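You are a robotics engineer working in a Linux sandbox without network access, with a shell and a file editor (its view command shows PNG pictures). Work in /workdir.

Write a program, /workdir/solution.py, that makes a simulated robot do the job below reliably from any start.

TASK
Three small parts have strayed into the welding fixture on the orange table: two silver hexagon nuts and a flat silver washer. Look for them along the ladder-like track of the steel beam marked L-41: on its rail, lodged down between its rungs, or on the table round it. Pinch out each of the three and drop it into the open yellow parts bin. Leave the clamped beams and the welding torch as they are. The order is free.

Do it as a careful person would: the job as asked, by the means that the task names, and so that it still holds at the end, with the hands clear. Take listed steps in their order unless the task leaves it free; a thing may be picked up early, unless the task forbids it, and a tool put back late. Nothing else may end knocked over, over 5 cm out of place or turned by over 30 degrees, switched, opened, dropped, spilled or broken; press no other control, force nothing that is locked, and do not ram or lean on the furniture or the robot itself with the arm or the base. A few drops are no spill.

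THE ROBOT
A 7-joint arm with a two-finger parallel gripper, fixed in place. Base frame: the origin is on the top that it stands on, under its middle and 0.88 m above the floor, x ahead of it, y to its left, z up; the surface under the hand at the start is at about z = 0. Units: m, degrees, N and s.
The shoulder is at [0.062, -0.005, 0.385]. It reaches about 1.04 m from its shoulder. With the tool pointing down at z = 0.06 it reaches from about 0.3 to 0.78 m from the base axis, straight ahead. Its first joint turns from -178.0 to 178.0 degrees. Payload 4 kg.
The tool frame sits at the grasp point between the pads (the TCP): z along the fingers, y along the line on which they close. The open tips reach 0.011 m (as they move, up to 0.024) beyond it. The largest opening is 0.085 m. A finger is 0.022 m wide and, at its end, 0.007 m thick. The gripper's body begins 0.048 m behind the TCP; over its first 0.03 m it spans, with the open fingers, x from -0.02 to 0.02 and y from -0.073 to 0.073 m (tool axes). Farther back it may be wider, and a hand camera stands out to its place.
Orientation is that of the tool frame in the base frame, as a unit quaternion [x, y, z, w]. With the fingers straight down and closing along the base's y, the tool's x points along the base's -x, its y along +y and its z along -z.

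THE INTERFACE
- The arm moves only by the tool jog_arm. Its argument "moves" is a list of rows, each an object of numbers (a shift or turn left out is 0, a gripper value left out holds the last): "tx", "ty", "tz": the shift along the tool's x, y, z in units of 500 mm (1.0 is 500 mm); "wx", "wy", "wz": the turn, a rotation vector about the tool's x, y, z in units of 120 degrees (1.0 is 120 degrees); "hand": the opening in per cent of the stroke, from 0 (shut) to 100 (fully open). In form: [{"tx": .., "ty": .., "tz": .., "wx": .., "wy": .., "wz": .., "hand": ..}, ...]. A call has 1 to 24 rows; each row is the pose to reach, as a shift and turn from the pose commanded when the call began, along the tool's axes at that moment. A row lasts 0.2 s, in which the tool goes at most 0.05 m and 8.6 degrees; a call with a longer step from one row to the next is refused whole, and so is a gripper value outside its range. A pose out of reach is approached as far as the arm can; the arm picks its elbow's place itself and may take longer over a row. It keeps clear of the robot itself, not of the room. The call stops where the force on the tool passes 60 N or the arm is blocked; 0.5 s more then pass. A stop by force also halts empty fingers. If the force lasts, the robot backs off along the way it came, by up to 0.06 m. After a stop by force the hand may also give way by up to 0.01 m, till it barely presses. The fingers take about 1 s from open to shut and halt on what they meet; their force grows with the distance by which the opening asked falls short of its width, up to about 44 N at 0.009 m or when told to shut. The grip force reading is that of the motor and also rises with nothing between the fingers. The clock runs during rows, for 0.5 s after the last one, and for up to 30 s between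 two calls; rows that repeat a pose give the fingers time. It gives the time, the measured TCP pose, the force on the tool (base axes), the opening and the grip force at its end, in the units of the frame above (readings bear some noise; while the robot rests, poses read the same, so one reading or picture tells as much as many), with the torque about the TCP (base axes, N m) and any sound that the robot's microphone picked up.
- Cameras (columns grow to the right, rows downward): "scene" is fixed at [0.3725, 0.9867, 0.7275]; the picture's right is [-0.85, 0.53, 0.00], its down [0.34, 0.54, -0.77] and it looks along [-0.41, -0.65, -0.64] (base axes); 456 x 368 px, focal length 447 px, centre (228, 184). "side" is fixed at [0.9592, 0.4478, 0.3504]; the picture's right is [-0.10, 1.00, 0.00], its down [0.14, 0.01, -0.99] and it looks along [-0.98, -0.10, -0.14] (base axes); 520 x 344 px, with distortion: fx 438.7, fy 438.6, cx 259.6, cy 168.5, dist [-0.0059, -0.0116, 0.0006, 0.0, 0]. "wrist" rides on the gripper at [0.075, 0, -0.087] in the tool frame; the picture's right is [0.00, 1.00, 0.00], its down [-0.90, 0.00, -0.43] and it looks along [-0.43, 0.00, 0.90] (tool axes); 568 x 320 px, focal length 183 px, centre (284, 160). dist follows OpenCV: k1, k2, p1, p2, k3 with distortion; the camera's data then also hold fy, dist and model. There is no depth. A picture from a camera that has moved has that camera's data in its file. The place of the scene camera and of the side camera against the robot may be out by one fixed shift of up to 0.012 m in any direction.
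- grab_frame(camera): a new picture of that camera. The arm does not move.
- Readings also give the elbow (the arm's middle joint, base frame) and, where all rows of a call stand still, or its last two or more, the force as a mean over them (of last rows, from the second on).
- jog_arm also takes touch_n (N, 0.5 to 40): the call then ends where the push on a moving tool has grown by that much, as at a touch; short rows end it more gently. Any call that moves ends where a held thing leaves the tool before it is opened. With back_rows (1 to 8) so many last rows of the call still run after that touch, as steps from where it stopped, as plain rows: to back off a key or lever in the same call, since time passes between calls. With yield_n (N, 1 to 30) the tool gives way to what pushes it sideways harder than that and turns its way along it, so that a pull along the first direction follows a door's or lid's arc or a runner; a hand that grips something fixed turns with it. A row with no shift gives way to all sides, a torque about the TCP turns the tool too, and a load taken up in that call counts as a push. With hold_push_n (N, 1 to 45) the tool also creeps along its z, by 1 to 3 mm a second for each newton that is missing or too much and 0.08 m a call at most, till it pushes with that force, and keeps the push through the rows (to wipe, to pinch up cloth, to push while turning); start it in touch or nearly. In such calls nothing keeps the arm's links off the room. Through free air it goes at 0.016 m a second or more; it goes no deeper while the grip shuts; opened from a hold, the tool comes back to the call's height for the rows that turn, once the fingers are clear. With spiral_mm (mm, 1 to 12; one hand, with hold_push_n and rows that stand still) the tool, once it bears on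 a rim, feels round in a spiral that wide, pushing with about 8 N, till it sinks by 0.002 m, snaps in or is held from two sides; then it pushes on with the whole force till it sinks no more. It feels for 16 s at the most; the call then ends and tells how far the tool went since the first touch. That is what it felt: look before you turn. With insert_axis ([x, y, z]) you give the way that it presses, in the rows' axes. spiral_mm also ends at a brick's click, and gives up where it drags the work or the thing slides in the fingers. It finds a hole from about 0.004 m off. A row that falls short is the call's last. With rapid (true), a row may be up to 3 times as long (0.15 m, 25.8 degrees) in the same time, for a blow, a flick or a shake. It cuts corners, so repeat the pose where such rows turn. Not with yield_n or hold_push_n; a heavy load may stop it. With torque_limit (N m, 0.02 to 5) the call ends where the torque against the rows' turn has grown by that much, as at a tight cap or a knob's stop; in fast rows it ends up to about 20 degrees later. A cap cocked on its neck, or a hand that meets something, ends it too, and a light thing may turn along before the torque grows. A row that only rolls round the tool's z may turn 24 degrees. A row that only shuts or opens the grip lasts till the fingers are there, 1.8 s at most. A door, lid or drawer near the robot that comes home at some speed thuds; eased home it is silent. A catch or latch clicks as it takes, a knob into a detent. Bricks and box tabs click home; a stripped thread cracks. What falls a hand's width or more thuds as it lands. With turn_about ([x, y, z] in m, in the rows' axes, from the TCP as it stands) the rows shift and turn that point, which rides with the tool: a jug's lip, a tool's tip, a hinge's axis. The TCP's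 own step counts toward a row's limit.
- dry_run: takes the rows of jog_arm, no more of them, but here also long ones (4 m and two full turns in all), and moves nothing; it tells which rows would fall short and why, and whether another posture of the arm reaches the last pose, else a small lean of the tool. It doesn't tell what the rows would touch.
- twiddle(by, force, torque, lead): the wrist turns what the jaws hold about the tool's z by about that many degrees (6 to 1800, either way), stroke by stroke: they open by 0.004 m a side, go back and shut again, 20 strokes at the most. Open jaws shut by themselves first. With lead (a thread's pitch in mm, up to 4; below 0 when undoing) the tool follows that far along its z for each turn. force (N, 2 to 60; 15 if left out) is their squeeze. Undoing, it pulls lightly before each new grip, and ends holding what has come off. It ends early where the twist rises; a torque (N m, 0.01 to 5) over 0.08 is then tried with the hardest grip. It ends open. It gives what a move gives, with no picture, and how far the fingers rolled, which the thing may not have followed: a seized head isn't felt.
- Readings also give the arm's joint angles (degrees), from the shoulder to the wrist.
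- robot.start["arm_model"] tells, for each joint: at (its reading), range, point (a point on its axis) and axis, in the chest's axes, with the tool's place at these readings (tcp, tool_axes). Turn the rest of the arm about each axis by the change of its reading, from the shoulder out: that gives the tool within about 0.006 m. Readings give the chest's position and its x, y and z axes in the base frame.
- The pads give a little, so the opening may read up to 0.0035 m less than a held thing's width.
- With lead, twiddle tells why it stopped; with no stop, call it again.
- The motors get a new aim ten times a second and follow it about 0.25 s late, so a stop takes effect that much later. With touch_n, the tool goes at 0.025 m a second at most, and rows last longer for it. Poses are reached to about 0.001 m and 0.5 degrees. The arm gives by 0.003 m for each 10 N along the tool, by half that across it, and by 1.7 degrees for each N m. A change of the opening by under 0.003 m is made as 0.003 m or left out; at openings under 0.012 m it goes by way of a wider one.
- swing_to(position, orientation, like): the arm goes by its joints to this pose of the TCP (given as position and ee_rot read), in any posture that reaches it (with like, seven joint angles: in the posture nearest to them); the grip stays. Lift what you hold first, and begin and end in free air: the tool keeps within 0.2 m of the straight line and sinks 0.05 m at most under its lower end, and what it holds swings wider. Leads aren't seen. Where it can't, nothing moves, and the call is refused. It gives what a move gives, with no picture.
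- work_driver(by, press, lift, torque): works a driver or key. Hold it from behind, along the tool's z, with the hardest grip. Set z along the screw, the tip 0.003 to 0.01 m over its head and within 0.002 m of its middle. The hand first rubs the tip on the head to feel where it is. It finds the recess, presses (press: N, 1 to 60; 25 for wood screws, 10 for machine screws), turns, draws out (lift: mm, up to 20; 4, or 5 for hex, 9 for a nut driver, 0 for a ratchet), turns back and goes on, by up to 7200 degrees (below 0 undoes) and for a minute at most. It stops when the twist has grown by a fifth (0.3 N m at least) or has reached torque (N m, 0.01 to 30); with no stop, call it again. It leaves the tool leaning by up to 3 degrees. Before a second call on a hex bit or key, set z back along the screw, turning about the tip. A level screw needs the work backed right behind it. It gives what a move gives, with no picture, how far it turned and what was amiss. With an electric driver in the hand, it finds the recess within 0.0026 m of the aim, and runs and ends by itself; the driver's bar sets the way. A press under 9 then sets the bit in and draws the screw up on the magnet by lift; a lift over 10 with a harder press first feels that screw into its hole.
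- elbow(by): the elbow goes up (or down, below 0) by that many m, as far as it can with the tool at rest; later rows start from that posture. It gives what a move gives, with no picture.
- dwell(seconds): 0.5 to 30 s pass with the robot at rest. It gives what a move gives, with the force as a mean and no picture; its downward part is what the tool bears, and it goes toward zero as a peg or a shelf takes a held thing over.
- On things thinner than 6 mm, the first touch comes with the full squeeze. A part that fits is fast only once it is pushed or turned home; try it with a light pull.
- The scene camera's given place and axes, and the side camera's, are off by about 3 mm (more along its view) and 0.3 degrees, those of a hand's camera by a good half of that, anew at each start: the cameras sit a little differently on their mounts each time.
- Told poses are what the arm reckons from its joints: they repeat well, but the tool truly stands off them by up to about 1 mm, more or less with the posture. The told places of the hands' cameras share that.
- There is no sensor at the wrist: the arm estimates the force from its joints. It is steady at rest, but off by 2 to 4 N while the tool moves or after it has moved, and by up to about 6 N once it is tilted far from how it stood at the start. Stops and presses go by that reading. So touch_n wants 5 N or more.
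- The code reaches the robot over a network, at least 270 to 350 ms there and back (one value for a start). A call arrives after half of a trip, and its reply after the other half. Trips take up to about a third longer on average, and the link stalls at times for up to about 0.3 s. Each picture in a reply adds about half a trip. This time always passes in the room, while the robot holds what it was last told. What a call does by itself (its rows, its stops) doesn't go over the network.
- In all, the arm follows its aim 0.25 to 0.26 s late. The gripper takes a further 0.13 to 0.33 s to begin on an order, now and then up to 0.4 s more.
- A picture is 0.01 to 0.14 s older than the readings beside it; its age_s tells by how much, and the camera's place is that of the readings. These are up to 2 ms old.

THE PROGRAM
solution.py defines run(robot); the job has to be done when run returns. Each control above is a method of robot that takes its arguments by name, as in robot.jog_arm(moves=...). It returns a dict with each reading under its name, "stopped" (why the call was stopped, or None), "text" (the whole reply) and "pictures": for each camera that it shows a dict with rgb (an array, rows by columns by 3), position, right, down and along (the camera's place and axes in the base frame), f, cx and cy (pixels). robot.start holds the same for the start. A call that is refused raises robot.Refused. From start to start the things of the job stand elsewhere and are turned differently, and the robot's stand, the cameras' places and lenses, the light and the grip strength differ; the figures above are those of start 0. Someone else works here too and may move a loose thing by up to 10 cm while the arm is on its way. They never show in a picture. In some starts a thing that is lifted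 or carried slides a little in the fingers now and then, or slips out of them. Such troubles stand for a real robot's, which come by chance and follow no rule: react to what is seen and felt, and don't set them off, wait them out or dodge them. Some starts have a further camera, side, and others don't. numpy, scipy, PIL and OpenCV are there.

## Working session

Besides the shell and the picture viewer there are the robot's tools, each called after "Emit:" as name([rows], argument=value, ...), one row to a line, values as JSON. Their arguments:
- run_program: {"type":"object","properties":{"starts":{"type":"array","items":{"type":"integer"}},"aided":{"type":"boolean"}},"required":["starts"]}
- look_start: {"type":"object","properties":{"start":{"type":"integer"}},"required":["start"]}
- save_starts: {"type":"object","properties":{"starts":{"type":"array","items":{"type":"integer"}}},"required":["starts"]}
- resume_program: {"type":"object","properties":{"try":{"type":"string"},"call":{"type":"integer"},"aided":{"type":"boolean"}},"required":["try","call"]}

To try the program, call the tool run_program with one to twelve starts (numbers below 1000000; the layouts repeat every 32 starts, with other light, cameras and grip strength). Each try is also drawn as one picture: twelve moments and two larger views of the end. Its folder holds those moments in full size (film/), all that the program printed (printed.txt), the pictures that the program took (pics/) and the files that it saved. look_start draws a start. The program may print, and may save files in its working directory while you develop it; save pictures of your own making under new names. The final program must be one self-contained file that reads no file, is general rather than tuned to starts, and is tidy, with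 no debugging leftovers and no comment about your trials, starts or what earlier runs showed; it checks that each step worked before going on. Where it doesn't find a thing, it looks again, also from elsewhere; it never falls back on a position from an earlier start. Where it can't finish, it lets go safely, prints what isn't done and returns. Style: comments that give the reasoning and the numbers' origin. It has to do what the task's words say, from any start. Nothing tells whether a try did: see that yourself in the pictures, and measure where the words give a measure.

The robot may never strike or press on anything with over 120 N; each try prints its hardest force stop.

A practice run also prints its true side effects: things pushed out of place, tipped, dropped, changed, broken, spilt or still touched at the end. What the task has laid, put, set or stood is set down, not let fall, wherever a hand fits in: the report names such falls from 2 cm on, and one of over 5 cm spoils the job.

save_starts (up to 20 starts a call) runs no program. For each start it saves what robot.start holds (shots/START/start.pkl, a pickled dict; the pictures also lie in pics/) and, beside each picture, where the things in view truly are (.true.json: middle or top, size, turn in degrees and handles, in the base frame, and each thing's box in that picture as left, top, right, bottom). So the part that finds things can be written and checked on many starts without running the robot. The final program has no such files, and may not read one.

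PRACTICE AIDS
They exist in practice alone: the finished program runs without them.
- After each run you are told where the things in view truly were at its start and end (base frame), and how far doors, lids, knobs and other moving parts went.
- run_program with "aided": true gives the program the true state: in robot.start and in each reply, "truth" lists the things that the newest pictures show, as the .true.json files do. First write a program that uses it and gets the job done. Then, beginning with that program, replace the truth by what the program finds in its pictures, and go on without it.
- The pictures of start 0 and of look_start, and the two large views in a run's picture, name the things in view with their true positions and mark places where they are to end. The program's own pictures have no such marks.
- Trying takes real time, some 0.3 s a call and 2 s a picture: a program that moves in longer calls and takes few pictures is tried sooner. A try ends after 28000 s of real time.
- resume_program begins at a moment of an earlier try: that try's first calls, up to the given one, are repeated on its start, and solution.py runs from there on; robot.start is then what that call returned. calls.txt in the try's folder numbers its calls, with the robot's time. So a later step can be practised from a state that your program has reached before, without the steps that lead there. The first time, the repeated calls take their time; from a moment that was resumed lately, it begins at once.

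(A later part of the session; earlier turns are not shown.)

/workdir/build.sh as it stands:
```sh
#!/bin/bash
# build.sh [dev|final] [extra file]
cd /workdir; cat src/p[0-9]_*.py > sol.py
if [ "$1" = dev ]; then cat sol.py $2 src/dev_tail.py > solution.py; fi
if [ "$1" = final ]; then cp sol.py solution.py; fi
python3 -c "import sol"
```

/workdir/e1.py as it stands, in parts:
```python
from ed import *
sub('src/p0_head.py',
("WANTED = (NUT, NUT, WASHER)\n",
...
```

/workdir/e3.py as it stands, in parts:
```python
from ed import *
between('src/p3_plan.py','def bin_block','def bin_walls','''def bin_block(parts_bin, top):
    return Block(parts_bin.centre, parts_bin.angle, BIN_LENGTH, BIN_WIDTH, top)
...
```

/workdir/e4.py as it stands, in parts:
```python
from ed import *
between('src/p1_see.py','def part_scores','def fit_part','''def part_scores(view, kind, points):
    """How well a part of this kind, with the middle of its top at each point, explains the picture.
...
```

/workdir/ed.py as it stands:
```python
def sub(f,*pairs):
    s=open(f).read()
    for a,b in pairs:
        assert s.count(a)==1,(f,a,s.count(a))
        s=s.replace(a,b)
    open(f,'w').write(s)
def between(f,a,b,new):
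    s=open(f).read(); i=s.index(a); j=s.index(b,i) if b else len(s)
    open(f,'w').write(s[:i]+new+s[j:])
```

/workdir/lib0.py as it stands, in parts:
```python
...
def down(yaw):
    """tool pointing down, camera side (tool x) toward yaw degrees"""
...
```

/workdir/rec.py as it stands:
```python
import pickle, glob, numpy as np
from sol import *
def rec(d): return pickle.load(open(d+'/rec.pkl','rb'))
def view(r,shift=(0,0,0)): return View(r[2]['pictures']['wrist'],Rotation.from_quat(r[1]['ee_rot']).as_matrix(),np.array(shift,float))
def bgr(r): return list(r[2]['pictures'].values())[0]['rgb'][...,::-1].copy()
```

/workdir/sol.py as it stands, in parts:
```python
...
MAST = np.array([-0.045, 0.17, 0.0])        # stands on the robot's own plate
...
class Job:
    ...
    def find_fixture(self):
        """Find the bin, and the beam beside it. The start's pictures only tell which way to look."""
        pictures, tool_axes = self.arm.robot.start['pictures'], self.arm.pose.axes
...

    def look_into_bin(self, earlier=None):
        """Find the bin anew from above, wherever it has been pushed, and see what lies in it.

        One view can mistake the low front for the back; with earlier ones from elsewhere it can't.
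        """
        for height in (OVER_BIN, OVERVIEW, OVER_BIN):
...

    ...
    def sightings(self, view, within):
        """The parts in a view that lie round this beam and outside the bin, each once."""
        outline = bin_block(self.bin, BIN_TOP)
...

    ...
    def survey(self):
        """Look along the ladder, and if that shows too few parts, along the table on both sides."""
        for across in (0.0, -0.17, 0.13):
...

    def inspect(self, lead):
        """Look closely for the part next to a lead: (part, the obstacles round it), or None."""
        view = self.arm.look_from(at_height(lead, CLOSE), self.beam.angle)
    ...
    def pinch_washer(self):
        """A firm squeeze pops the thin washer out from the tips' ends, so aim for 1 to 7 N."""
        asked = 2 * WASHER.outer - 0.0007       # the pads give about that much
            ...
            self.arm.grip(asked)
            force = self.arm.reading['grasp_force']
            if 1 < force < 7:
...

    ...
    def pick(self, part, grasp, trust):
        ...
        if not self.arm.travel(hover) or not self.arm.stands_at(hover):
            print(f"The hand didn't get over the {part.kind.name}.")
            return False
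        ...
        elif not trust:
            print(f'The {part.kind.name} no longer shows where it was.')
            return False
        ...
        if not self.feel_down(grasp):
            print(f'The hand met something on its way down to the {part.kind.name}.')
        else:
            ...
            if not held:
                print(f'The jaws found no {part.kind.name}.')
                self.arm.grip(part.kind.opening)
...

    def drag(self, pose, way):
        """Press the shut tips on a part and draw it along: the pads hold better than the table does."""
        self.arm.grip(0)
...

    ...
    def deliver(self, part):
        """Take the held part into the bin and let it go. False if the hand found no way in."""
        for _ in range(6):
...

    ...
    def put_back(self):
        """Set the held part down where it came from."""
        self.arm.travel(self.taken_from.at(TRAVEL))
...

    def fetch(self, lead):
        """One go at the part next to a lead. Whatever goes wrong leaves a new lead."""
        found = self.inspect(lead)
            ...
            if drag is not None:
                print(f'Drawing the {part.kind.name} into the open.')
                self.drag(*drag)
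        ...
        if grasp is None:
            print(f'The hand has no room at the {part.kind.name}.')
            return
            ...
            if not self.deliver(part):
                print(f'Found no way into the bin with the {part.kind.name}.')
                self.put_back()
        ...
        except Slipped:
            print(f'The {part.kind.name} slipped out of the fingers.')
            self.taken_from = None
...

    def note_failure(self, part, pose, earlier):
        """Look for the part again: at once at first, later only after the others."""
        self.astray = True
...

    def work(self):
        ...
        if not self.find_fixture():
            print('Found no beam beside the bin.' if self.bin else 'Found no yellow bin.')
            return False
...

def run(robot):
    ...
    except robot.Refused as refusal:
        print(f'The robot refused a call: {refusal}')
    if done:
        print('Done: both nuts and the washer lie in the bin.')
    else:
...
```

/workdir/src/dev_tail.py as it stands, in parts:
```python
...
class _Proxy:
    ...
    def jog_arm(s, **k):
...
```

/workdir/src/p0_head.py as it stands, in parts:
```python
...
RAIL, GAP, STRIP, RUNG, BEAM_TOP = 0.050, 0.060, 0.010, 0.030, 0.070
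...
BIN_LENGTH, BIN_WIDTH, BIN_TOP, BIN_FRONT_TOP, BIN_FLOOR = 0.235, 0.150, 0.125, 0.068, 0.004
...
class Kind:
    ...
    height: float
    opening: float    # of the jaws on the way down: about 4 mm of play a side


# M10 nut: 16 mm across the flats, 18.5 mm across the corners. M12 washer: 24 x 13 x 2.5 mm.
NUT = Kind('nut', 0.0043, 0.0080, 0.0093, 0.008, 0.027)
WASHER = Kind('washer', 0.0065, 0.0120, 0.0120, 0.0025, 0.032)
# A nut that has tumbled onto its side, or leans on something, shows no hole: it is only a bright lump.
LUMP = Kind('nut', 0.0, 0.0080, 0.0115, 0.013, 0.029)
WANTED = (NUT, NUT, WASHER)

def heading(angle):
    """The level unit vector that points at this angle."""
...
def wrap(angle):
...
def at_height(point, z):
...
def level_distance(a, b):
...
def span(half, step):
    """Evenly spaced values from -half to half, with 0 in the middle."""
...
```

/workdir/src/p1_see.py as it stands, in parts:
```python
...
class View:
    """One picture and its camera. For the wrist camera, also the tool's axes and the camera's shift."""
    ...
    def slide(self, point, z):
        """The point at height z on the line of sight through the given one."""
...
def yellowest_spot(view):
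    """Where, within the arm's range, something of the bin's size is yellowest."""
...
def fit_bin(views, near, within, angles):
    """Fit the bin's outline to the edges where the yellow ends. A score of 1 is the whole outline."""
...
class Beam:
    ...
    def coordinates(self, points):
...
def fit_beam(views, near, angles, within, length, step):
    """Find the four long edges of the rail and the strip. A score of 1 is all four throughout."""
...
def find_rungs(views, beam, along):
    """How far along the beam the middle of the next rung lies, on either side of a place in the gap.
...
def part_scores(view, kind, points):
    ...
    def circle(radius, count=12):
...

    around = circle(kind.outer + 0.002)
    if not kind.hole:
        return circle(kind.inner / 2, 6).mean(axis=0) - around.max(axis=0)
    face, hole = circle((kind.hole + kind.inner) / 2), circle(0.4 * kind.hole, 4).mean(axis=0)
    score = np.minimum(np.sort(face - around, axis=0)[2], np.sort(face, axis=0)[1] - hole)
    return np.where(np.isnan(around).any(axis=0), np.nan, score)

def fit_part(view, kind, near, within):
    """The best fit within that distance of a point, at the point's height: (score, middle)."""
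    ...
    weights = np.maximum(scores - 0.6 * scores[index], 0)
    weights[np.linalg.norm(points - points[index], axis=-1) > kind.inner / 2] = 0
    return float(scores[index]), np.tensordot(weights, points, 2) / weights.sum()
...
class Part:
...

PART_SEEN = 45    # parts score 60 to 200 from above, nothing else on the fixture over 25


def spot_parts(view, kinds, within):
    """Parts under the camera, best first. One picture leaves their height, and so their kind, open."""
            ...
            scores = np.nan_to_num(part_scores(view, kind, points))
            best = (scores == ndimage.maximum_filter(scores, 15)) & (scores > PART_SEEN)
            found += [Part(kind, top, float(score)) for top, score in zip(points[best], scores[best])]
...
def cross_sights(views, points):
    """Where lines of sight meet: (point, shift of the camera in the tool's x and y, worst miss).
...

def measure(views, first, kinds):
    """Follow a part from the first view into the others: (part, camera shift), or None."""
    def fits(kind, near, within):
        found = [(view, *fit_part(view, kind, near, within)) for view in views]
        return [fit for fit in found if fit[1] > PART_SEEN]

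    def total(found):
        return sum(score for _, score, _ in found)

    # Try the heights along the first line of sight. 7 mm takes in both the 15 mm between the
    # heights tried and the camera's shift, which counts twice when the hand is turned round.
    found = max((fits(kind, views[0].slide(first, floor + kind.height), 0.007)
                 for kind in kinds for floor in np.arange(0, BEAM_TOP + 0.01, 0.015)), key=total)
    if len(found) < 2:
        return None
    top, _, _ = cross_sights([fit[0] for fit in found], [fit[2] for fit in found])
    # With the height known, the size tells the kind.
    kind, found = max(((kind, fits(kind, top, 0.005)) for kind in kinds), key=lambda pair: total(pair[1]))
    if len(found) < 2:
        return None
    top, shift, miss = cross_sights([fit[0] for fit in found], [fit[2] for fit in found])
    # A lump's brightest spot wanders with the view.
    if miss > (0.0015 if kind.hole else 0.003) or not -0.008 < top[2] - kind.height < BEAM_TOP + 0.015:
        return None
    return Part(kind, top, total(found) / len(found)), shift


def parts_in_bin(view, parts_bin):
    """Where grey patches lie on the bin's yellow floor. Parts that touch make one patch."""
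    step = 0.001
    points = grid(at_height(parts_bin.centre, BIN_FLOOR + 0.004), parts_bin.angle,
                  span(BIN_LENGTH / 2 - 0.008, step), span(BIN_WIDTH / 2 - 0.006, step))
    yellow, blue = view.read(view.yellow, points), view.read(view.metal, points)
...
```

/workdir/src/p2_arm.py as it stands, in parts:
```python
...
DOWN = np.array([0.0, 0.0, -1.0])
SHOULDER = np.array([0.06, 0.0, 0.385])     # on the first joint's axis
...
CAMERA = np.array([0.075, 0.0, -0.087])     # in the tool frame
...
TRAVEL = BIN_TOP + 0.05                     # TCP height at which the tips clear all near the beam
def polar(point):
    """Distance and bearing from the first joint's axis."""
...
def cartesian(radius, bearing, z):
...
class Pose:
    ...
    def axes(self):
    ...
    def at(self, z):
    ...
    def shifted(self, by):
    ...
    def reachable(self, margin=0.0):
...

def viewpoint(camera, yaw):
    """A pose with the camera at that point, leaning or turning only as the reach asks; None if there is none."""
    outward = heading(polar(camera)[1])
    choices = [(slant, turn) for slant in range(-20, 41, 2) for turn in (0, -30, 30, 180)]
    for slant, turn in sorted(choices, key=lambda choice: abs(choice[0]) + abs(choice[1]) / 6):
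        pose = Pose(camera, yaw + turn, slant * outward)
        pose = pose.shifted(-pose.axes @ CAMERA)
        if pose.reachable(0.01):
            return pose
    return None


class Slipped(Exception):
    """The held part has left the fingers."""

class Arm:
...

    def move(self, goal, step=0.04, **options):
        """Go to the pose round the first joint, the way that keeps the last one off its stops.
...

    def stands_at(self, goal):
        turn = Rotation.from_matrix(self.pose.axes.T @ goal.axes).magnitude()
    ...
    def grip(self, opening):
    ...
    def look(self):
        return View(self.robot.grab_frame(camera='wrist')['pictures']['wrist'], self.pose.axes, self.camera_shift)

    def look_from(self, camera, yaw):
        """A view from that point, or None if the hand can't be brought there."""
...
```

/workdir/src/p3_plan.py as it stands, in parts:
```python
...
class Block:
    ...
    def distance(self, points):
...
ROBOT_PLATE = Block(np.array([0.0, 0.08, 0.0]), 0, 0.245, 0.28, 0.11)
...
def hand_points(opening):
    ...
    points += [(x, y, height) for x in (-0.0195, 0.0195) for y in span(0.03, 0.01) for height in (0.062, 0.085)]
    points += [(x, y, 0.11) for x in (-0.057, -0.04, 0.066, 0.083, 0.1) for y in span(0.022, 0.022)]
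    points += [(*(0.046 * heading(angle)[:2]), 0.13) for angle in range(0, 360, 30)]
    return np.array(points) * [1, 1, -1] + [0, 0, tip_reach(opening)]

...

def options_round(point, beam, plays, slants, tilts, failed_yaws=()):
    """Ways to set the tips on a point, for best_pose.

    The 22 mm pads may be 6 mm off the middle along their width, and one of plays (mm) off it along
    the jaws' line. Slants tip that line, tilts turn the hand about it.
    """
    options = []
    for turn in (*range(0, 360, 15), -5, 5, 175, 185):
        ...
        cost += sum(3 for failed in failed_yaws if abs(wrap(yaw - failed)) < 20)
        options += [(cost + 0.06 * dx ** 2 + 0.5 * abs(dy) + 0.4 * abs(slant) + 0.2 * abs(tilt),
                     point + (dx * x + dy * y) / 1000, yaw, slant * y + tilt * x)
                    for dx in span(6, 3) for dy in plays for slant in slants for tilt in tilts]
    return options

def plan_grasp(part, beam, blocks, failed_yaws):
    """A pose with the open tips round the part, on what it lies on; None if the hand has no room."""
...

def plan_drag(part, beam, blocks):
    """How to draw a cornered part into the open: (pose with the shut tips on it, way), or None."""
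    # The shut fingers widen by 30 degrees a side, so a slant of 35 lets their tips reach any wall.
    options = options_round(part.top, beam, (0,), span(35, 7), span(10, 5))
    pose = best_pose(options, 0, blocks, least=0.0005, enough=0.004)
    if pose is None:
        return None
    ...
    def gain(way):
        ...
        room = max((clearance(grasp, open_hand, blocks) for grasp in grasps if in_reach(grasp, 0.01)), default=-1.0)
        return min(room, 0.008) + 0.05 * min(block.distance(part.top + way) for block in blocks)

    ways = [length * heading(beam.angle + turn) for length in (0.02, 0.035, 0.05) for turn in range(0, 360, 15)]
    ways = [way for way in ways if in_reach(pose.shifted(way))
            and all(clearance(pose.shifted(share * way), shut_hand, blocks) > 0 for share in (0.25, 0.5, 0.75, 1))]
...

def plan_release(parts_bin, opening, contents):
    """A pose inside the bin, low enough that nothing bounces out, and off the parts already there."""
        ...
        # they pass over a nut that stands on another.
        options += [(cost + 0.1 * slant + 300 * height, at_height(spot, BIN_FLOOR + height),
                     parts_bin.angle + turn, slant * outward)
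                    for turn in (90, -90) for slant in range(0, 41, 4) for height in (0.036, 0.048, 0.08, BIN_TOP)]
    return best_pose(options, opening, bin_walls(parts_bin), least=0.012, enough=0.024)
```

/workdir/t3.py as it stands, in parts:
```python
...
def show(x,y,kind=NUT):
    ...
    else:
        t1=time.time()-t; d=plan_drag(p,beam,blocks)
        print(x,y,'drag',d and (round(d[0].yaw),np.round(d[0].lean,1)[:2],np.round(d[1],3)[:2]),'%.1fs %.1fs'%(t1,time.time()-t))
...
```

```bash
cd /workdir; cat > e5.py <<'E'
from ed import *
sub('src/p0_head.py',
("    opening: float    # of the jaws on the way down: about 4 mm of play a side\n",
 "    opening: float    # of the jaws on the way down: about 4 mm of play a side\n    contrast: float   # the least score, in grey levels, at which it counts as seen\n"),
("NUT = Kind('nut', 0.0043, 0.0080, 0.0093, 0.008, 0.027)","# From above both score 60 to 200, and nothing else on the fixture over 25.\nNUT = Kind('nut', 0.0043, 0.0080, 0.0093, 0.008, 0.027, 45)"),
("0.0025, 0.032)","0.0025, 0.032, 45)"),
("# A nut that has tumbled onto its side, or leans on something, shows no hole: it is only a bright lump.\nLUMP = Kind('nut', 0.0, 0.0080, 0.0115, 0.013, 0.029)\n",
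 "# A nut on its side shows no hole, only one bright flat of 9 x 8 mm. Welds look like that up to 55.\nTUMBLED = Kind('nut', 0.0, 0.0046, 0.0070, 0.016, 0.029, 65)\n"))
sub('src/p1_see.py',
("PART_SEEN = 45    # parts score 60 to 200 from above, nothing else on the fixture over 25\n\n\n",""),
("(scores > PART_SEEN)","(scores > kind.contrast)"),
("    around = circle(kind.outer + 0.002)\n    if not kind.hole:\n        return circle(kind.inner / 2, 6).mean(axis=0) - around.max(axis=0)\n    face, hole = circle((kind.hole + kind.inner) / 2), circle(0.4 * kind.hole, 4).mean(axis=0)\n",
 "    if not kind.hole:\n        return circle(kind.inner / 2, 6).mean(axis=0) - circle(kind.outer + 0.002, 24).max(axis=0)\n    hole = circle(0.4 * kind.hole, 4).mean(axis=0)\n    face, around = circle((kind.hole + kind.inner) / 2), circle(kind.outer + 0.002)\n"),
("> kind.inner / 2] = 0","> 0.005] = 0"))
between('src/p1_see.py','def measure','def parts_in_bin','''def measure(views, first, kinds):
    """Follow a part from the first view into the others: (part, camera shift, views that show it), or None."""
    def fits(kind, near, within):
        found = {view: fit_part(view, kind, near, within) for view in views}
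        # Half a ring doesn't pass for a ring, but half a flat does, and its middle is then off.
        least = max(kind.contrast, 0 if kind.hole else 0.7 * max(score for score, _ in found.values()))
        return {view: fit for view, fit in found.items() if fit[0] > least}

    def total(found):
        return sum(score for score, _ in found.values())

    def meeting(found):
        return cross_sights(list(found), [middle for _, middle in found.values()])

    # Try the heights along the first line of sight. 12 mm takes in the camera's shift, which
    # counts twice when the hand is turned round.
    found = max((fits(kind, views[0].slide(first, floor + kind.height), 0.012)
                 for kind in kinds for floor in np.arange(0, BEAM_TOP + 0.01, 0.0175)), key=total)
    if len(found) < 2:
        return None
    # With the height known, the size tells the kind.
    top, _, _ = meeting(found)
    kind, found = max(((kind, fits(kind, top, 0.008)) for kind in kinds), key=lambda pair: total(pair[1]))
    if len(found) < 2:
        return None
    top, shift, miss = meeting(found)
    if miss > 0.0015 or not -0.01 < top[2] - kind.height < BEAM_TOP + 0.015:
        return None
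    return Part(kind, top, total(found) / len(found)), shift, list(found)


''')

between('src/p2_arm.py','def viewpoint','class Slipped','''def viewpoint(camera, yaw):
    """A pose with the camera at that point, leaning or turning only as the reach asks; None if there is none."""
    outward = heading(polar(camera)[1])
    choices = [(slant, turn) for slant in range(-20, 41, 2) for turn in (0, -30, 30, -60, 60, 180)]
    for slant, turn in sorted(choices, key=lambda choice: abs(choice[0]) + abs(choice[1]) / 6):
        pose = Pose(camera, yaw + turn, slant * outward)
        pose = pose.shifted(-pose.axes @ CAMERA)
        # What lies under the camera is 16 degrees from the picture's top and 29 from the fingers.
        if pose.reachable(0.01) and -6 < pose.lean @ heading(pose.yaw) < 22:
            return pose
    return None


''')
between('src/p2_arm.py','    def move','    def stands_at','''    def move(self, goal, step=0.04, via=None, **options):
        """Go to the pose, without a halt at a pose on the way. False if a touch or a blow ended the move."""
        for _ in range(8):
            start = self.pose
            last_joint = self.reading['joint angles'][-1]
            roll = last_joint + wrap(start.roll - last_joint)
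            poses = (way_between(start, roll, goal, step) if via is None else
                     way_between(start, roll, via, step) + way_between(via, via.roll, goal, step))
            via = None
            rows = []
            for pose in poses[:24]:
                shift = start.axes.T @ (pose.position - start.position) / 0.5
                spin = np.degrees(Rotation.from_matrix(start.axes.T @ pose.axes).as_rotvec()) / 120
                rows.append(dict(zip(('tx', 'ty', 'tz', 'wx', 'wy', 'wz'), map(float, [*shift, *spin]))))
                if np.linalg.norm(spin) > 1.3:      # a rotation vector flips at half a turn
                    break
            self.reading = self.robot.jog_arm(moves=rows, **options)
            if 'left the tool' in (self.reading['stopped'] or ''):
                raise Slipped
            if self.reading['stopped']:
                return False
            if len(rows) == len(poses):
                break
        return True

    def travel(self, goal, step=0.04):
        """Straight up, across over everything, and straight down."""
        up = self.pose.at(TRAVEL) if self.pose.position[2] < TRAVEL - 0.015 else None
        if goal.position[2] >= TRAVEL - 0.015:
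            return self.move(goal, step, via=up)
        return self.move(goal.at(TRAVEL), step, via=up) and self.move(goal, step, touch_n=None)

'''.replace(", touch_n=None",""))
sub('src/p2_arm.py',('class Slipped(Exception):','''def way_between(start, roll, goal, step):
    """Poses from start to goal round the first joint, turning the way that keeps the last one off its stops."""
    (radius, bearing), (goal_radius, goal_bearing) = polar(start.position), polar(goal.position)
    turn = goal_bearing - bearing + goal.roll - roll
    change = np.array([goal_radius - radius, goal_bearing - bearing, goal.position[2] - start.position[2]])
    length = np.linalg.norm(change * [1, np.radians(max(radius, goal_radius)), 1])
    count = int(max(length / step, (abs(turn) + np.linalg.norm(goal.lean - start.lean)) / 8)) + 1
    return [Pose(cartesian(*([radius, bearing, start.position[2]] + share * change)),
                 start.yaw + share * turn, start.lean + share * (goal.lean - start.lean))
            for share in np.arange(1, count + 1) / count]


class Slipped(Exception):'''))

sub('src/p3_plan.py',
("    points += [(x, y, 0.11) for x in (-0.057, -0.04, 0.066, 0.083, 0.1) for y in span(0.022, 0.022)]\n    points += [(*(0.046 * heading(angle)[:2]), 0.13) for angle in range(0, 360, 30)]\n",
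 "    points += [(x, y, 0.11) for x in np.linspace(-0.057, 0.1, 24) for y in span(0.022, 0.011)]\n    points += [(*(0.046 * heading(angle)[:2]), 0.13) for angle in range(0, 360, 10)]\n"),
("def options_round(point, beam, plays, slants, tilts, failed_yaws=()):","def options_round(point, beam, plays, slants, tilts, failed_yaws, edge=0):"),
("    The 22 mm pads may be 6 mm off the middle along their width, and one of plays (mm) off it along\n    the jaws' line. Slants tip that line, tilts turn the hand about it.\n",
 "    The 22 mm pads may be 6 mm off the middle along their width, and one of plays (mm) off it along\n    the jaws' line. Slants tip that line, tilts turn the hand about it. With an edge, the point is\n    best that many mm from the middle, toward the slanted tips' lower side.\n"),
("        options += [(cost + 0.06 * dx ** 2 + 0.5 * abs(dy) + 0.4 * abs(slant) + 0.2 * abs(tilt),\n                     point + (dx * x + dy * y) / 1000, yaw, slant * y + tilt * x)\n",
 "        options += [(cost + 0.06 * dx ** 2 + 0.5 * abs(dy - edge * np.sign(slant)) + 0.4 * abs(slant)\n                     + 0.2 * abs(tilt), point + (dx * x + dy * y) / 1000, yaw, slant * y + tilt * x)\n"),
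("def plan_drag(part, beam, blocks):","def plan_drag(part, beam, blocks, failed_yaws):"),
("""    options = options_round(part.top, beam, (0,), span(35, 7), span(10, 5))
    pose = best_pose(options, 0, blocks, least=0.0005, enough=0.004)
""","""    # Only their lower edge, 6 mm from their middle, presses straight down, so it must be on the part.
    pose = None
    for off_middle in (0, 3, 6):
        options = [option for slant in span(35, 7)
                   for option in options_round(part.top, beam, [(6 - off_middle) * np.sign(slant)], [slant],
                                               span(10, 5), failed_yaws)]
        pose = pose or best_pose(options, 0, blocks, least=0.0005, enough=0.003)
"""),
("    ways = [length * heading(beam.angle + turn) for length in (0.02, 0.035, 0.05) for turn in range(0, 360, 15)]\n",
 "    turns = (90, -90) if part.floor > BEAM_TOP / 2 else range(0, 360, 15)     # never off the rail\n    ways = [length * heading(beam.angle + turn) for length in (0.02, 0.035, 0.05) for turn in turns]\n"),
("0.05 * min(block.distance(part.top + way) for block in blocks)","0.05 * min(block.distance(part.top + way) for block in blocks)"),
("def plan_release(parts_bin, opening, contents):","def plan_release(parts_bin, opening, contents, yaw):"),
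("        options += [(cost + 0.1 * slant + 300 * height, at_height(spot, BIN_FLOOR + height),\n                     parts_bin.angle + turn, slant * outward)\n                    for turn in (90, -90) for",
 "        options += [(cost + 0.1 * slant + 300 * height + abs(wrap(turned - yaw)) / 180,\n                     at_height(spot, BIN_FLOOR + height), turned, slant * outward)\n                    for turned in (parts_bin.angle + 90, parts_bin.angle - 90)\n                    for"))
# the edge parameter is not needed after all
sub('src/p3_plan.py',("failed_yaws, edge=0):","failed_yaws):"),
(" With an edge, the point is\n    best that many mm from the middle, toward the slanted tips' lower side.\n","\n"),
("0.5 * abs(dy - edge * np.sign(slant)) + 0.4 * abs(slant)\n                     + 0.2 * abs(tilt), point","0.5 * abs(dy) + 0.4 * abs(slant) + 0.2 * abs(tilt),\n                     point"))
E
python3 e5.py; cat > src/p4_job.py <<'E'

# ---------------------------------------------------------------------------------------------
# The job.
# ---------------------------------------------------------------------------------------------

# Least scores that count as found. From above, the bin scores over 0.6 and the beam over 0.33,
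# and nothing else comes near. With the hand over the bin, half of its outline is hidden.
BIN_SEEN, BIN_HALF_SEEN, BEAM_SEEN = 0.55, 0.3, 0.28
OVERVIEW, OVER_BIN, SURVEY, CLOSE = 0.50, 0.37, 0.33, 0.27      # heights of the camera
TRIES, SURVEYS, GOES = 6, 4, 36     # at a part that stays in one place; of the fixture; in all


class Job:
    def __init__(self, robot):
        self.arm = Arm(robot)
        self.bin = self.beam = None
        self.ladder_views = []    # of the first survey
        self.calibrated = False   # whether the wrist camera's shift has been measured
        self.astray = False       # whether a nut may have tumbled onto its side
        self.leads = []           # places at which to look for a part, in turn
        self.failures = []        # (place, yaw) of the goes that came to nothing
        self.taken_from = None    # the grasp of the part in the hand
        self.contents = []        # places of the parts seen in the bin
        self.released = 0

    # -- Finding ------------------------------------------------------------------------------

    def find_fixture(self):
        """Find the bin, and the beam beside it. The start's pictures only tell which way to look."""
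        pictures, tool_axes = self.arm.robot.start['pictures'], self.arm.pose.axes
        spots = [yellowest_spot(View(pictures[name], tool_axes if name == 'wrist' else None))
                 for name in ('scene', 'side', 'wrist') if name in pictures]
        for spot in spots:
            radius, bearing = polar(spot)
            views = []
            for turn in (-10, -28, 8, -46):
                aim = min(bearing + turn, 100)      # beyond that the arm nears its mast
                view = self.arm.look_from(cartesian(np.clip(radius, 0.45, 0.6), aim, OVERVIEW), aim - 90)
                if view is None:
                    continue
                views.append(view)
                if self.bin is None:
                    found = fit_bin([view], spot, 0.3, range(0, 360, 4))
                    self.bin = found if found.score > BIN_SEEN else None
                if self.bin is not None and self.beam is None:
                    # The other beam lies over 0.5 m from the bin.
                    found = fit_beam([view], self.bin.centre, np.arange(0, 360, 1.5), 0.38, 0.6, 0.002)
                    self.beam = found if found.score > BEAM_SEEN else None
                if self.beam is not None and self.look_into_bin(views[:2]):
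                    return True
        return False

    def look_into_bin(self, earlier=None):
        """Find the bin anew from above, wherever it has been pushed, and see what lies in it.

        One view can mistake the low front for the back; with earlier ones from elsewhere it can't.
        """
        for height in (OVER_BIN, OVERVIEW, OVER_BIN):
            # The bin's length goes along the picture's, with the camera on the hand's far side.
            outward = polar(self.bin.centre)[1]
            yaw = min((self.bin.angle + 90, self.bin.angle - 90), key=lambda yaw: abs(wrap(yaw - outward)))
            view = self.arm.look_from(at_height(self.bin.centre, height) + 0.02 * heading(yaw), yaw)
            if view is None:
                continue
            angles = self.bin.angle + span(30, 3)
            found = fit_bin([view], self.bin.centre, 0.2, np.r_[angles, angles + 180] if earlier else angles)
            if found.score > BIN_SEEN:
                moved = level_distance(found.centre, self.bin.centre)
                self.bin = found
                if earlier:
                    both = fit_bin([view] + earlier, found.centre, 0.04, np.r_[angles, angles + 180])
                    self.bin = fit_bin([view], found.centre, 0.04, both.angle + span(6, 1.5))
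                if moved < 0.04:        # else the walls hid part of the floor
                    self.contents = parts_in_bin(view, self.bin)
                    return True
        return False

    def refine_beam(self, views, length):
        _, along = self.beam.coordinates(np.mean([view.origin for view in views], axis=0))
        found = fit_beam(views, self.beam.place(0, along), self.beam.angle + span(1.5, 0.25), 0.012, length, 0.0005)
        if found.score > BEAM_SEEN:
            self.beam = found

    def sightings(self, view, within):
        """The parts in a view that lie round this beam and outside the bin, each once."""
        outline = bin_block(self.bin, BIN_TOP)
        found = []
        for part in spot_parts(view, (NUT, WASHER), within) + spot_parts(view, (TUMBLED,) * self.astray, within):
            across, _ = self.beam.coordinates(view.slide(part.top, BEAM_TOP))
            over_beam = -GAP / 2 - RAIL < across < GAP / 2 + STRIP
            over_rail = -GAP / 2 - RAIL + 0.005 < across < -GAP / 2 - 0.005
            # No nut is carried beyond the strip, and there the pushers' bolts look like tumbled ones.
            limit = GAP / 2 if part.kind is TUMBLED else 0.2
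            if ((over_beam if part.floor > BEAM_TOP / 2 else not over_rail) and -0.45 < across < limit
                    and outline.distance(view.slide(part.top, BIN_FLOOR)) > 0
                    and all(level_distance(view.slide(part.top, other.top[2]), other.top) > 0.015 for other in found)):
                found.append(part)
        return found

    def add_lead(self, place):
        if all(level_distance(place, lead) > 0.025 for lead in self.leads):
            self.leads.append(place)

    def survey(self):
        """Look along the ladder, and if that shows too few parts, along the table on both sides."""
        for across in (0.0, -0.12, -0.25, 0.13):
            _, nearest = self.beam.coordinates(SHOULDER)
            way = np.sign(self.beam.coordinates(self.bin.centre)[1] - nearest)
            # Over the stretch that the arm reaches, and so close together that no rung hides a part from all.
            places = [self.beam.place(across, nearest + way * along, SURVEY) for along in np.arange(0.67, 0.2, -0.15)]
            views = [view for view in (self.arm.look_from(place, self.beam.angle) for place in places) if view]
            if views and not self.ladder_views:
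                self.ladder_views = views
                self.refine_beam(views, 0.7)
            for view in views:
                for part in self.sightings(view, 0.2):
                    self.add_lead(part.top)
            if len(self.leads) >= len(WANTED) - len(self.contents):
                break
        # Clear the top of the beam first, so that the hand never reaches down past a loose part.
        self.leads.sort(key=lambda lead: (-round(lead[2] / BEAM_TOP), level_distance(lead, self.arm.pose.position)))

    def inspect(self, lead):
        """Look closely for the part next to a lead: (part, the obstacles round it), or None."""
        view = self.arm.look_from(at_height(lead, CLOSE), self.beam.angle)
        seen = self.sightings(view, 0.16) if view else []
        if not seen:
            return None
        first = min(seen, key=lambda part: level_distance(part.top, lead))
        for part in seen:
            if part is not first:
                self.add_lead(part.top)
        # Two more views from along the beam, where the rails hide nothing, give the height. Until
        # the camera's true place on the hand is known, one more is taken with the hand turned round.
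        above = at_height(first.top, CLOSE)
        views = [view] + [self.arm.look_from(above + way * 0.045 * heading(self.beam.angle + 90), self.beam.angle)
                          for way in (-1, 1)]
        turned = None
        if not self.calibrated:
            turned = self.arm.look_from(above, polar(above)[1] - np.copysign(95, self.arm.pose.roll))
        views = [view for view in views + [turned] if view]
        measured = measure(views, first.top, (TUMBLED,) if first.kind is TUMBLED else (NUT, WASHER))
        if measured is None:
            return None
        part, shift, used = measured
        self.leads = [lead for lead in self.leads if level_distance(lead, part.top) > 0.025]

        # Parts lie on the table, on the beam or on the fixture's low plates. The first two levels
        # are known, and what the measured height is off by is the camera's shift along the tool.
        rise = min((part.floor - level for level in (0.0, BEAM_TOP)), key=abs)
        rise = rise if abs(rise) < (0.003 if self.calibrated and part.kind is not TUMBLED else 0.008) else 0.0
        part.top[2] -= rise
        if turned in used and len(used) > 2:
            self.calibrated = True
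            self.arm.camera_shift += [*shift, rise]
            self.refine_beam(self.ladder_views, 0.7)

        rungs = []
        if abs(self.beam.coordinates(part.top)[0]) < GAP / 2 and part.floor < BEAM_TOP - 0.01:
            self.refine_beam(views, 0.3)
            rungs = find_rungs(views, self.beam, self.beam.coordinates(part.top)[1])
        blocks = [*beam_blocks(self.beam, rungs), *bin_walls(self.bin), bin_block(self.bin, BIN_FRONT_TOP), ROBOT_PLATE]
        return part, [block for block in blocks if block.top > part.floor + 0.008]

    # -- Handling -----------------------------------------------------------------------------

    def feel_down(self, pose):
        """Lower the hand till it touches, at most to 5 mm under the pose. Returns how far over it that was."""
        z = pose.position[2]
        if self.arm.move(pose.at(z + 0.006), touch_n=8):
            self.arm.move(pose.at(z - 0.005), step=0.001, touch_n=5)
        return self.arm.pose.position[2] - z

    def pinch_washer(self):
        """A firm squeeze pops the thin washer out from the tips' ends, so aim for 1 to 7 N."""
        asked = 2 * WASHER.outer - 0.0007       # the pads give about that much
        for _ in range(8):
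            self.arm.grip(asked)
            force = self.arm.reading['grasp_force']
            if 1 < force < 7:
                return True
            asked += 0.0002 if force >= 7 else -0.0002
            if asked < 2 * WASHER.outer - 0.0016:
                break
            self.arm.grip(2 * WASHER.outer + 0.004)     # the jaws ignore changes under 3 mm
        return False

    def holds_nut(self):
        return NUT.height - 0.003 < self.arm.opening < 2 * NUT.outer + 0.003

    def pick(self, part, grasp, trust):
        """Pinch the part; without it, raise the hand. With trust, go on even if the last look doesn't show it."""
        self.arm.grip(part.kind.opening)
        # From 0.09 m up the part shows over the fingers, and the camera sees into the gap.
        hover = grasp.at(max(part.top[2] + 0.09, BEAM_TOP + 0.055))
        if not self.approach(hover):
            print(f"The hand didn't get over the {part.kind.name}.")
            return False
        score, top = fit_part(self.arm.look(), part.kind, part.top, 0.006)
        if score > part.kind.contrast / 2 and level_distance(top, part.top) < 0.004:
            closing = heading(grasp.yaw - 90)
            grasp = grasp.shifted(closing * (closing @ (top - part.top)))
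        elif not trust:
            print(f'The {part.kind.name} no longer shows where it was.')
            return False
        over = self.feel_down(grasp)
        if over < -0.004:       # the tips have passed by a narrow support, which they must not grip
            self.arm.move(grasp.shifted(-0.001 * DOWN))
        if over > max(part.kind.height - 0.003, 0.005):
            print(f'The hand met something on its way down to the {part.kind.name}.')
        else:
            if part.kind is not WASHER:
                self.arm.grip(0)
            if self.pinch_washer() if part.kind is WASHER else self.holds_nut():
                self.taken_from = grasp
                return True
            print(f'The jaws found no {part.kind.name}.')
        self.let_go(part.kind.opening)
        return False

    def approach(self, hover):
        """Come to a pose under the height of travel; the last stretch by touch, for the bin may have been moved."""
        return (self.arm.travel(hover.at(TRAVEL)) and self.arm.move(hover, touch_n=8)
                and self.arm.stands_at(hover))

    def drag(self, pose, way):
        """Press the shut tips on a part and draw it along: the pads hold better than the table does."""
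        self.arm.grip(0)
        if self.approach(pose.at(BEAM_TOP + 0.055)) and -0.004 < self.feel_down(pose) < 0.005:
            pressed = pose.at(self.arm.pose.position[2] - 0.002)      # the arm gives 3 mm for 10 N
            self.arm.move(pressed)
            self.arm.move(pressed.shifted(way), step=0.004, touch_n=20)
        self.arm.move(self.arm.pose.at(TRAVEL))

    def bin_has_stayed(self):
        """Whether the bin, which is loose, stands where it did, as seen from just over it.

        The hand hides one of its ends from there, so its place along its length is less sure.
        """
        found = fit_bin([self.arm.look()], self.bin.centre, 0.13, self.bin.angle + span(21, 3))
        shift = found.centre - self.bin.centre
        return (found.score > BIN_HALF_SEEN and abs(found.angle - self.bin.angle) < 7
                and abs(shift @ heading(self.bin.angle)) < 0.025 and abs(shift @ heading(self.bin.angle + 90)) < 0.012)

    def deliver(self, part):
        """Take the held part into the bin and let it go. False if the hand found no way in."""
        confirmed = False
        for _ in range(5):
            release = plan_release(self.bin, part.kind.opening, self.contents, self.arm.pose.yaw)
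            if release is None:
                return False
            # Look before the tips pass the rim, and again once they are just under it.
            inside = release.at(max(release.position[2], BIN_TOP + 0.01))
            if (self.arm.travel(release.at(TRAVEL), step=0.03) and (confirmed or self.bin_has_stayed())
                    and self.arm.move(inside, touch_n=6) and (confirmed or self.bin_has_stayed())
                    and self.arm.move(release, touch_n=6)):
                if part.kind is not WASHER and not self.holds_nut():
                    raise Slipped
                self.let_go(part.kind.opening)
                self.released += 1
                return True
            # A full view that shows the bin unmoved counts for more than the half hidden ones.
            before = self.bin.centre
            confirmed = self.look_into_bin() and level_distance(before, self.bin.centre) < 0.012
        return False

    def let_go(self, opening):
        self.arm.grip(opening)
        self.taken_from = None
        self.arm.move(self.arm.pose.at(TRAVEL))

    def put_back(self):
        """Set the held part down where it came from."""
        self.arm.travel(self.taken_from.at(TRAVEL), step=0.03)
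        self.arm.move(self.taken_from.shifted(-0.001 * DOWN), touch_n=6)
        self.let_go(self.arm.opening + 0.008)

    def note_failure(self, part, pose, earlier):
        """Look for the part again: at once at first, later only after the others."""
        self.astray = True
        self.failures.append((part.top, pose.yaw))
        self.leads.insert(0 if earlier < 2 else len(self.leads), part.top)

    def fetch(self, lead):
        """One go at the part next to a lead. Whatever goes wrong leaves a new lead."""
        found = self.inspect(lead)
        if found is None:
            return
        part, blocks = found
        failed = [yaw for place, yaw in self.failures if level_distance(place, part.top) < 0.004]
        if len(failed) >= TRIES:
            return
        grasp = plan_grasp(part, self.beam, blocks, failed[1:])
        # After three vain grasps something unseen is in the way, so then the part is shifted too.
        drag = plan_drag(part, self.beam, blocks, failed) if grasp is None or len(failed) == 3 else None
        if drag is not None:
            print(f'Drawing the {part.kind.name} into the open.')
            self.drag(*drag)
            self.note_failure(part, drag[0], len(failed))
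        elif grasp is None:
            print(f'The hand has no room at the {part.kind.name}.')
        elif self.pick(part, grasp, trust=bool(failed)):
            self.carry(part)
        else:
            self.note_failure(part, grasp, len(failed))

    def carry(self, part):
        """Bring the held part to the bin, and see whether the bin then holds one more."""
        count, place = len(self.contents), part.top
        try:
            if not self.deliver(part):
                print(f'Found no way into the bin with the {part.kind.name}.')
                self.put_back()
        except Slipped:
            print(f'The {part.kind.name} slipped out of the fingers.')
            self.taken_from, place = None, self.arm.pose.position
        self.look_into_bin()
        if len(self.contents) <= count:
            self.astray = True
            self.leads.insert(0, place)

    def work(self):
        if not self.find_fixture():
            print('Found no beam beside the bin.' if self.bin else 'Found no yellow bin.')
            return
        surveys = 0
        for _ in range(GOES):
            if self.leads:
                self.fetch(self.leads.pop(0))
            elif len(self.contents) >= len(WANTED) or surveys == SURVEYS:
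                return
            else:
                if surveys:
                    self.astray = True
                    self.look_into_bin()
                self.survey()
                surveys += 1

    def withdraw(self):
        """After a refused call: leave nothing in the hand, and the hand clear of everything."""
        try:
            if self.taken_from is not None:
                self.put_back()
            elif self.arm.pose.position[2] < TRAVEL:
                self.arm.move(self.arm.pose.at(TRAVEL))
        except (Slipped, self.arm.robot.Refused):
            print("The hand couldn't be cleared.")


def run(robot):
    job = Job(robot)
    try:
        job.work()
    except robot.Refused as refusal:
        print(f'The robot refused a call: {refusal}')
        job.withdraw()
    if len(job.contents) >= len(WANTED):
        print('Done: both nuts and the washer lie in the bin.')
    else:
        print(f'Not seen done: the bin shows {len(job.contents)} of the {len(WANTED)} parts; '
              f'{job.released} were let go in it.')
E
./build.sh; sed -i 's/plan_drag(p,beam,blocks)/plan_drag(p,beam,blocks,[])/' t3.py; python3 t3.py; cat > t8.py <<'E'
from rec import *
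R=rec('runs/014_start12'); V=[view(R[i]) for i in (7,8,9,10)]
m=measure(V,np.array([0.1967,0.2654,0.0725]),(NUT,WASHER)); print(m[0],m[1],len(m[2]))
E
python3 t8.py
```

```text
0.221 0.4 grasp 0 [-10.  -0.] [10.  0.] 1.0s
0.221 0.425 grasp 0 [-10.  10.] [10. -4.] 5.1s
0.221 0.435 drag (345, array([-9.7,  2.6]), array([ 0.005, -0.019])) 6.8s 7.6s
0.221 0.445 drag (5, array([-6.8, 20.5]), array([ 0.013, -0.048])) 7.0s 9.4s
0.221 0.461 drag (5, array([-8. , 34.4]), array([ 0.01 , -0.017])) 6.6s 15.0s
0.235 0.4 grasp 0 [0. 0.] [3. 0.] 0.1s
0.235 0.425 grasp 0 [-0. 10.] [ 3. -4.] 0.6s
0.235 0.435 drag (0, array([-0.,  7.]), array([ 0.009, -0.034])) 5.2s 5.7s
0.235 0.445 drag (0, array([-0., 21.]), array([ 0.009, -0.034])) 4.6s 5.6s
0.235 0.461 drag (0, array([-0., 28.]), array([-0.   , -0.035])) 4.5s 12.8s
0.263 0.4 grasp 0 [10.  0.] [-10.   0.] 1.2s
0.263 0.425 grasp 0 [10. 10.] [-10.  -4.] 5.0s
0.263 0.435 drag (15, array([9.7, 2.6]), array([-0.005, -0.019])) 6.9s 7.6s
0.263 0.445 drag (-5, array([ 6.8, 20.5]), array([-0.013, -0.048])) 6.3s 8.7s
0.263 0.461 drag (-5, array([ 8. , 34.4]), array([-0.005, -0.019])) 7.0s 16.4s
0.153 0.4 grasp 0 [10.  0.] [-10.   0.] 0.7s
0.153 0.55 drag None 4.6s 11.8s
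0.135 0.52 drag None 4.7s 11.7s
0.14 0.6 drag None 4.6s 11.5s
0.0 0.465 grasp 75 [ 5.2 19.3] [ -2. -14.] 6.2s
0.0 0.635 drag None 6.8s 17.2s
0.1 0.25 grasp 90 [ -0. -10.] [2. 7.] 2.0s
0.14 0.25 grasp 0 [0. 0.] [0. 2.] 0.6s
0.1 0.3 grasp 0 [0. 0.] [0. 0.] 0.2s
0.15 0.4 drag (0, array([10.,  0.]), array([-0.048, -0.013])) 0.2s 0.9s
0.225 0.4 drag (0, array([-10.,  -0.]), array([0.01 , 0.017])) 0.2s 0.7s
0.242 0.455 drag (0, array([-0., 28.]), array([-0.   , -0.035])) 0.2s 2.9s
0 0.46 drag (225, array([-12.7,  26.9]), array([-0.013, -0.048])) 0.3s 4.8s
Part(kind=Kind(name='washer', hole=0.0065, inner=0.012, outer=0.012, height=0.0025, opening=0.032, contrast=45), top=array([0.19118723, 0.26460077, 0.07538086]), score=103.92236328125) [-0.00457813  0.00110867] 4
```

```bash
cd /workdir; cat > e6.py <<'E'
from ed import *
between('src/p4_job.py','    def feel_down','    def pinch_washer','''    def feel_down(self, pose, depth):
        """Lower the hand till it touches: how far over the pose that was, or None if not by that depth under it."""
        z = pose.position[2]
        if self.arm.move(pose.at(z + 0.006), touch_n=8) and self.arm.move(pose.at(z - depth), step=0.001, touch_n=5):
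            return None
        return self.arm.pose.position[2] - z

''')
sub('src/p4_job.py',
('''    def pick(self''','''    def pinch(self, kind):
        if kind is WASHER:
            return self.pinch_washer()
        self.arm.grip(0)
        return self.holds_nut()

    def pick(self'''))
between('src/p4_job.py','        over = self.feel_down(grasp)','    def approach','''        over = self.feel_down(grasp, 0.005)
        if over is None:        # the tips have passed by a narrow support, which they must not grip
            self.arm.move(grasp.shifted(-0.001 * DOWN))
        if over is not None and over > max(part.kind.height - 0.003, 0.005):
            print(f'The hand met something on its way down to the {part.kind.name}.')
        elif self.pinch(part.kind):
            self.taken_from = grasp
            return True
        else:
            print(f'The jaws found no {part.kind.name}.')
        self.let_go(part.kind.opening)
        return False

''')
sub('src/p4_job.py',("        if self.approach(pose.at(BEAM_TOP + 0.055)) and -0.004 < self.feel_down(pose) < 0.005:\n",
"        over = self.feel_down(pose, 0.007) if self.approach(pose.at(BEAM_TOP + 0.055)) else None\n        if over is not None and over < 0.005:\n"))
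sub('src/p3_plan.py',("span(10, 5), failed_yaws)]","span(15, 5), failed_yaws)]"))
E
python3 e6.py; ./build.sh; cat > t9.py <<'E'
from rec import *
out=[]
for d in sorted(glob.glob('runs/01[24]_*')):
    for r in rec(d):
        e=np.array(r[1]['elbow']); p=np.array(r[1]['position']); a=e[:2]-SHOULDER[:2]; m=MAST[:2]-SHOULDER[:2]
        t=np.clip(m@a/(a@a),0,1); out.append((round(float(np.linalg.norm(m-t*a)),3),d[5:],round(polar(p)[1]),round(polar(p)[0],2),round(r[1]['joint angles'][0]),r[0]))
out.sort(); print(*out[:8],sep='\n'); print(*sorted(out,key=lambda o:-o[2])[:8],sep='\n')
E
python3 t9.py
```

```text
(0.048, '012_start13', 100, 0.6, 109, 'look_from/look_into_bin')
(0.049, '014_start7', 102, 0.6, 109, 'look_from/find_fixture')
(0.052, '012_start6', 100, 0.61, 108, 'look_from/find_fixture')
(0.056, '014_start15', 98, 0.65, 106, 'look_from/look_into_bin')
(0.058, '014_start11', 99, 0.6, 106, 'look_from/look_into_bin')
(0.058, '014_start12', 103, 0.6, 106, 'look_from/find_fixture')
(0.059, '012_start26', 95, 0.6, 106, 'look_from/find_fixture')
(0.061, '012_start26', 98, 0.73, 105, 'look_from/look_into_bin')
(0.072, '012_start1', 106, 0.64, 101, 'look_from/inspect')
(0.058, '014_start12', 103, 0.6, 106, 'look_from/find_fixture')
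(0.07, '012_start26', 103, 0.68, 102, 'look_from/look_into_bin')
(0.071, '012_start26', 103, 0.68, 102, 'look_from/look_into_bin')
(0.073, '012_start26', 103, 0.68, 101, 'look_from/look_into_bin')
(0.083, '014_start0', 103, 0.55, 98, 'look_from/look_into_bin')
(0.049, '014_start7', 102, 0.6, 109, 'look_from/find_fixture')
(0.062, '012_start14', 102, 0.55, 105, 'look_from/look_into_bin')
```

View /workdir/start0/pics/000_side.png

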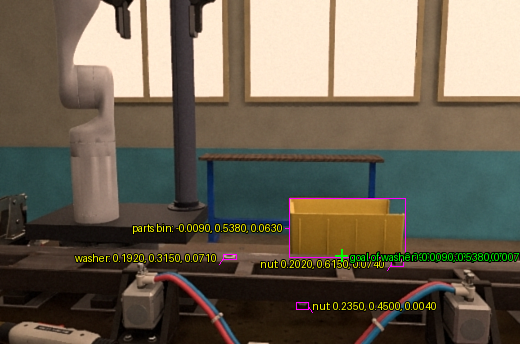

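```bash
cd /workdir; head -8 runs/014_start7/log.txt | cut -c1-200; grep -n "\[10[5-9], \|\[11[0-9], " runs/012_start13/log.txt | cut -c1-200; ls runs/014_start7 runs/014_start7/film | head -30
```

```text
   jog 1 20 {}  t 4.7 [-0.0467, 0.5776, 0.4093] F [0.3, -0.2, 0.3] 0.0853 0.1 [107, 40, 16, 48, -10, 93, -74]  
   jog 2 2 {}  t 5.9 [-0.0704, 0.5898, 0.4122] F [1.2, -1.2, -0.3] 0.0853 0.1 [109, 44, 18, 41, -13, 97, -91]  
   pic 3 #0 [('nut', [0.235, 0.4, 0.004], 0), ('par', [-0.006, 0.746, 0.063], 0), ('nut', [0.202, 0.565, 0.074], 0), ('was', [0.192, 0.265, 0.071], 0)]
fit_bin {'centre': [-0.0082, 0.7456, 0.0], 'angle': 280.0, 'score': 0.9548} 4.3s
fit_beam {'origin': [0.1083, 0.7641, 0.0], 'angle': 189.0, 'score': 0.0712} 1.1s
   jog 4 5 {}  t 10.9 [0.118, 0.603, 0.4123] F [0.2, -1.6, 0.2] 0.0853 0.0 [91, 45, 20, 40, -15, 98, -91]  
   pic 5 #1 [('nut', [0.235, 0.4, 0.004], 0), ('par', [-0.006, 0.746, 0.063], 0), ('nut', [0.202, 0.565, 0.074], 0), ('was', [0.192, 0.265, 0.071], 0)]
fit_beam {'origin': [0.2378, 0.7456, 0.0], 'angle': 0.0, 'score': 0.7651} 0.5s
9:   jog 6 8 {}  t 15.9 [-0.0396, 0.5889, 0.2816] F [-0.2, 0.1, -0.1] 0.0851 0.1 [109, 46, 20, 62, -15, 75, -56]  
runs/014_start7:
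calls.txt
film
film.png
log.txt
pics
printed.txt
rec.pkl
solution.py

runs/014_start7/film:
00_0s.png
01_23s.png
02_55s.png
03_82s.png
04_105s.png
05_135s.png
06_161s.png
07_207s.png
08_268s.png
09_333s.png
10_419s.png
11_515s.png
```

```bash
cd /workdir; cat > src/x_mast.py <<'E'

def run(robot):
    arm=Arm(robot)
    arm.move(Pose(cartesian(0.55,90,0.3),0))
    r=robot.elbow(by=-0.1); arm.reading=r; print('elbow',r['joint angles'],r['elbow'])
    for b in range(96,140,4):
        arm.move(Pose(cartesian(0.55,b,0.3),b-90),step=0.01); r=arm.reading
        print(b,round(polar(r['position'])[1]),[round(j) for j in r['joint angles'][:4]],r['elbow'],r['force'],(r['stopped'] or '')[:80])
        if r['stopped']: break
E
cat sol.py src/x_mast.py > solution.py
```

```text
(no output)
```

Emit:
run_program(starts=[7], aided=true)

```text
start 7: the program ran to its end; ended at 29 s after 14 calls; force stops 0; side effects: none; picture: runs/015_start7/film.png
truly, at the start (base frame, m): nut middle [0.235, 0.4, 0.004], turned -90.0 degrees; parts bin middle [-0.006, 0.746, 0.063], turned -171.0 degrees; nut middle [0.202, 0.565, 0.074], turned -90.0 degrees; washer middle [0.192, 0.265, 0.071], turned -90.0 degrees; steel beam workpiece middle [0.221, 0.415, 0.045], turned -90.0 degrees; side pusher pad middle [0.307, 0.625, 0.05], slid to 0.001 (shut -0.022, open 0.003); side pusher pad middle [0.307, 0.165, 0.05], slid to 0.001 (shut -0.022, open 0.003)
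truly, at the end (base frame, m): nut middle [0.235, 0.4, 0.004], turned -90.0 degrees; parts bin middle [-0.006, 0.746, 0.063], turned -171.0 degrees; nut middle [0.202, 0.565, 0.074], turned -90.0 degrees; washer middle [0.192, 0.265, 0.071], turned -90.0 degrees
truly, parts that move: side pusher pad slides from -22 (shut) to 3 (open) mm: 1 at the start, 1 to 1 on the way, 1 at the end
elbow [59.5, 57.0, -73.9, 71.6, 53.7, 87.3, -125.2] [0.246, 0.2961, 0.6187]
96 96 [66, 58, -75, 71] [0.214, 0.316, 0.6159] [0.8, 1.4, 0.3] 
100 100 [69, 57, -74, 72] [0.1931, 0.323, 0.619] [0.9, 1.0, 0.5] 
104 104 [74, 57, -75, 71] [0.169, 0.334, 0.617] [1.4, 0.0, 0.6] 
108 108 [78, 58, -75, 71] [0.145, 0.342, 0.6149] [0.9, 0.4, 1.0] 
112 112 [81, 58, -76, 72] [0.1239, 0.3479, 0.6131] [-0.1, 1.4, 1.1] 
116 116 [86, 58, -75, 71] [0.0969, 0.3509, 0.6141] [0.6, -0.4, 1.2] 
120 120 [89, 58, -76, 72] [0.076, 0.3531, 0.613] [1.0, 1.1, 0.9] 
124 124 [93, 58, -77, 72] [0.0511, 0.355, 0.6109] [0.9, -1.6, 1.0] 
128 128 [97, 58, -76, 71] [0.025, 0.3531, 0.6119] [-0.5, -0.2, 0.8] 
132 132 [101, 58, -77, 71] [0.0011, 0.351, 0.61] [-0.9, -0.7, 1.2] 
136 136 [105, 58, -76, 72] [-0.0229, 0.3438, 0.613] [0.2, 0.0, 1.1]
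```

```bash
cd /workdir; cat > src/x_mast.py <<'E'

def run(robot):
    arm=Arm(robot)
    arm.move(Pose(cartesian(0.6,98,0.41),8))
    for b in range(100,144,4):
        arm.move(Pose(cartesian(0.6,b,0.41),b-90),step=0.01); r=arm.reading
        print(b,round(polar(r['position'])[1]),[round(j) for j in r['joint angles'][:4]],r['elbow'],r['force'],(r['stopped'] or '')[:80])
        if r['stopped']: break
E
cat sol.py src/x_mast.py > solution.py
```

```text
(no output)
```

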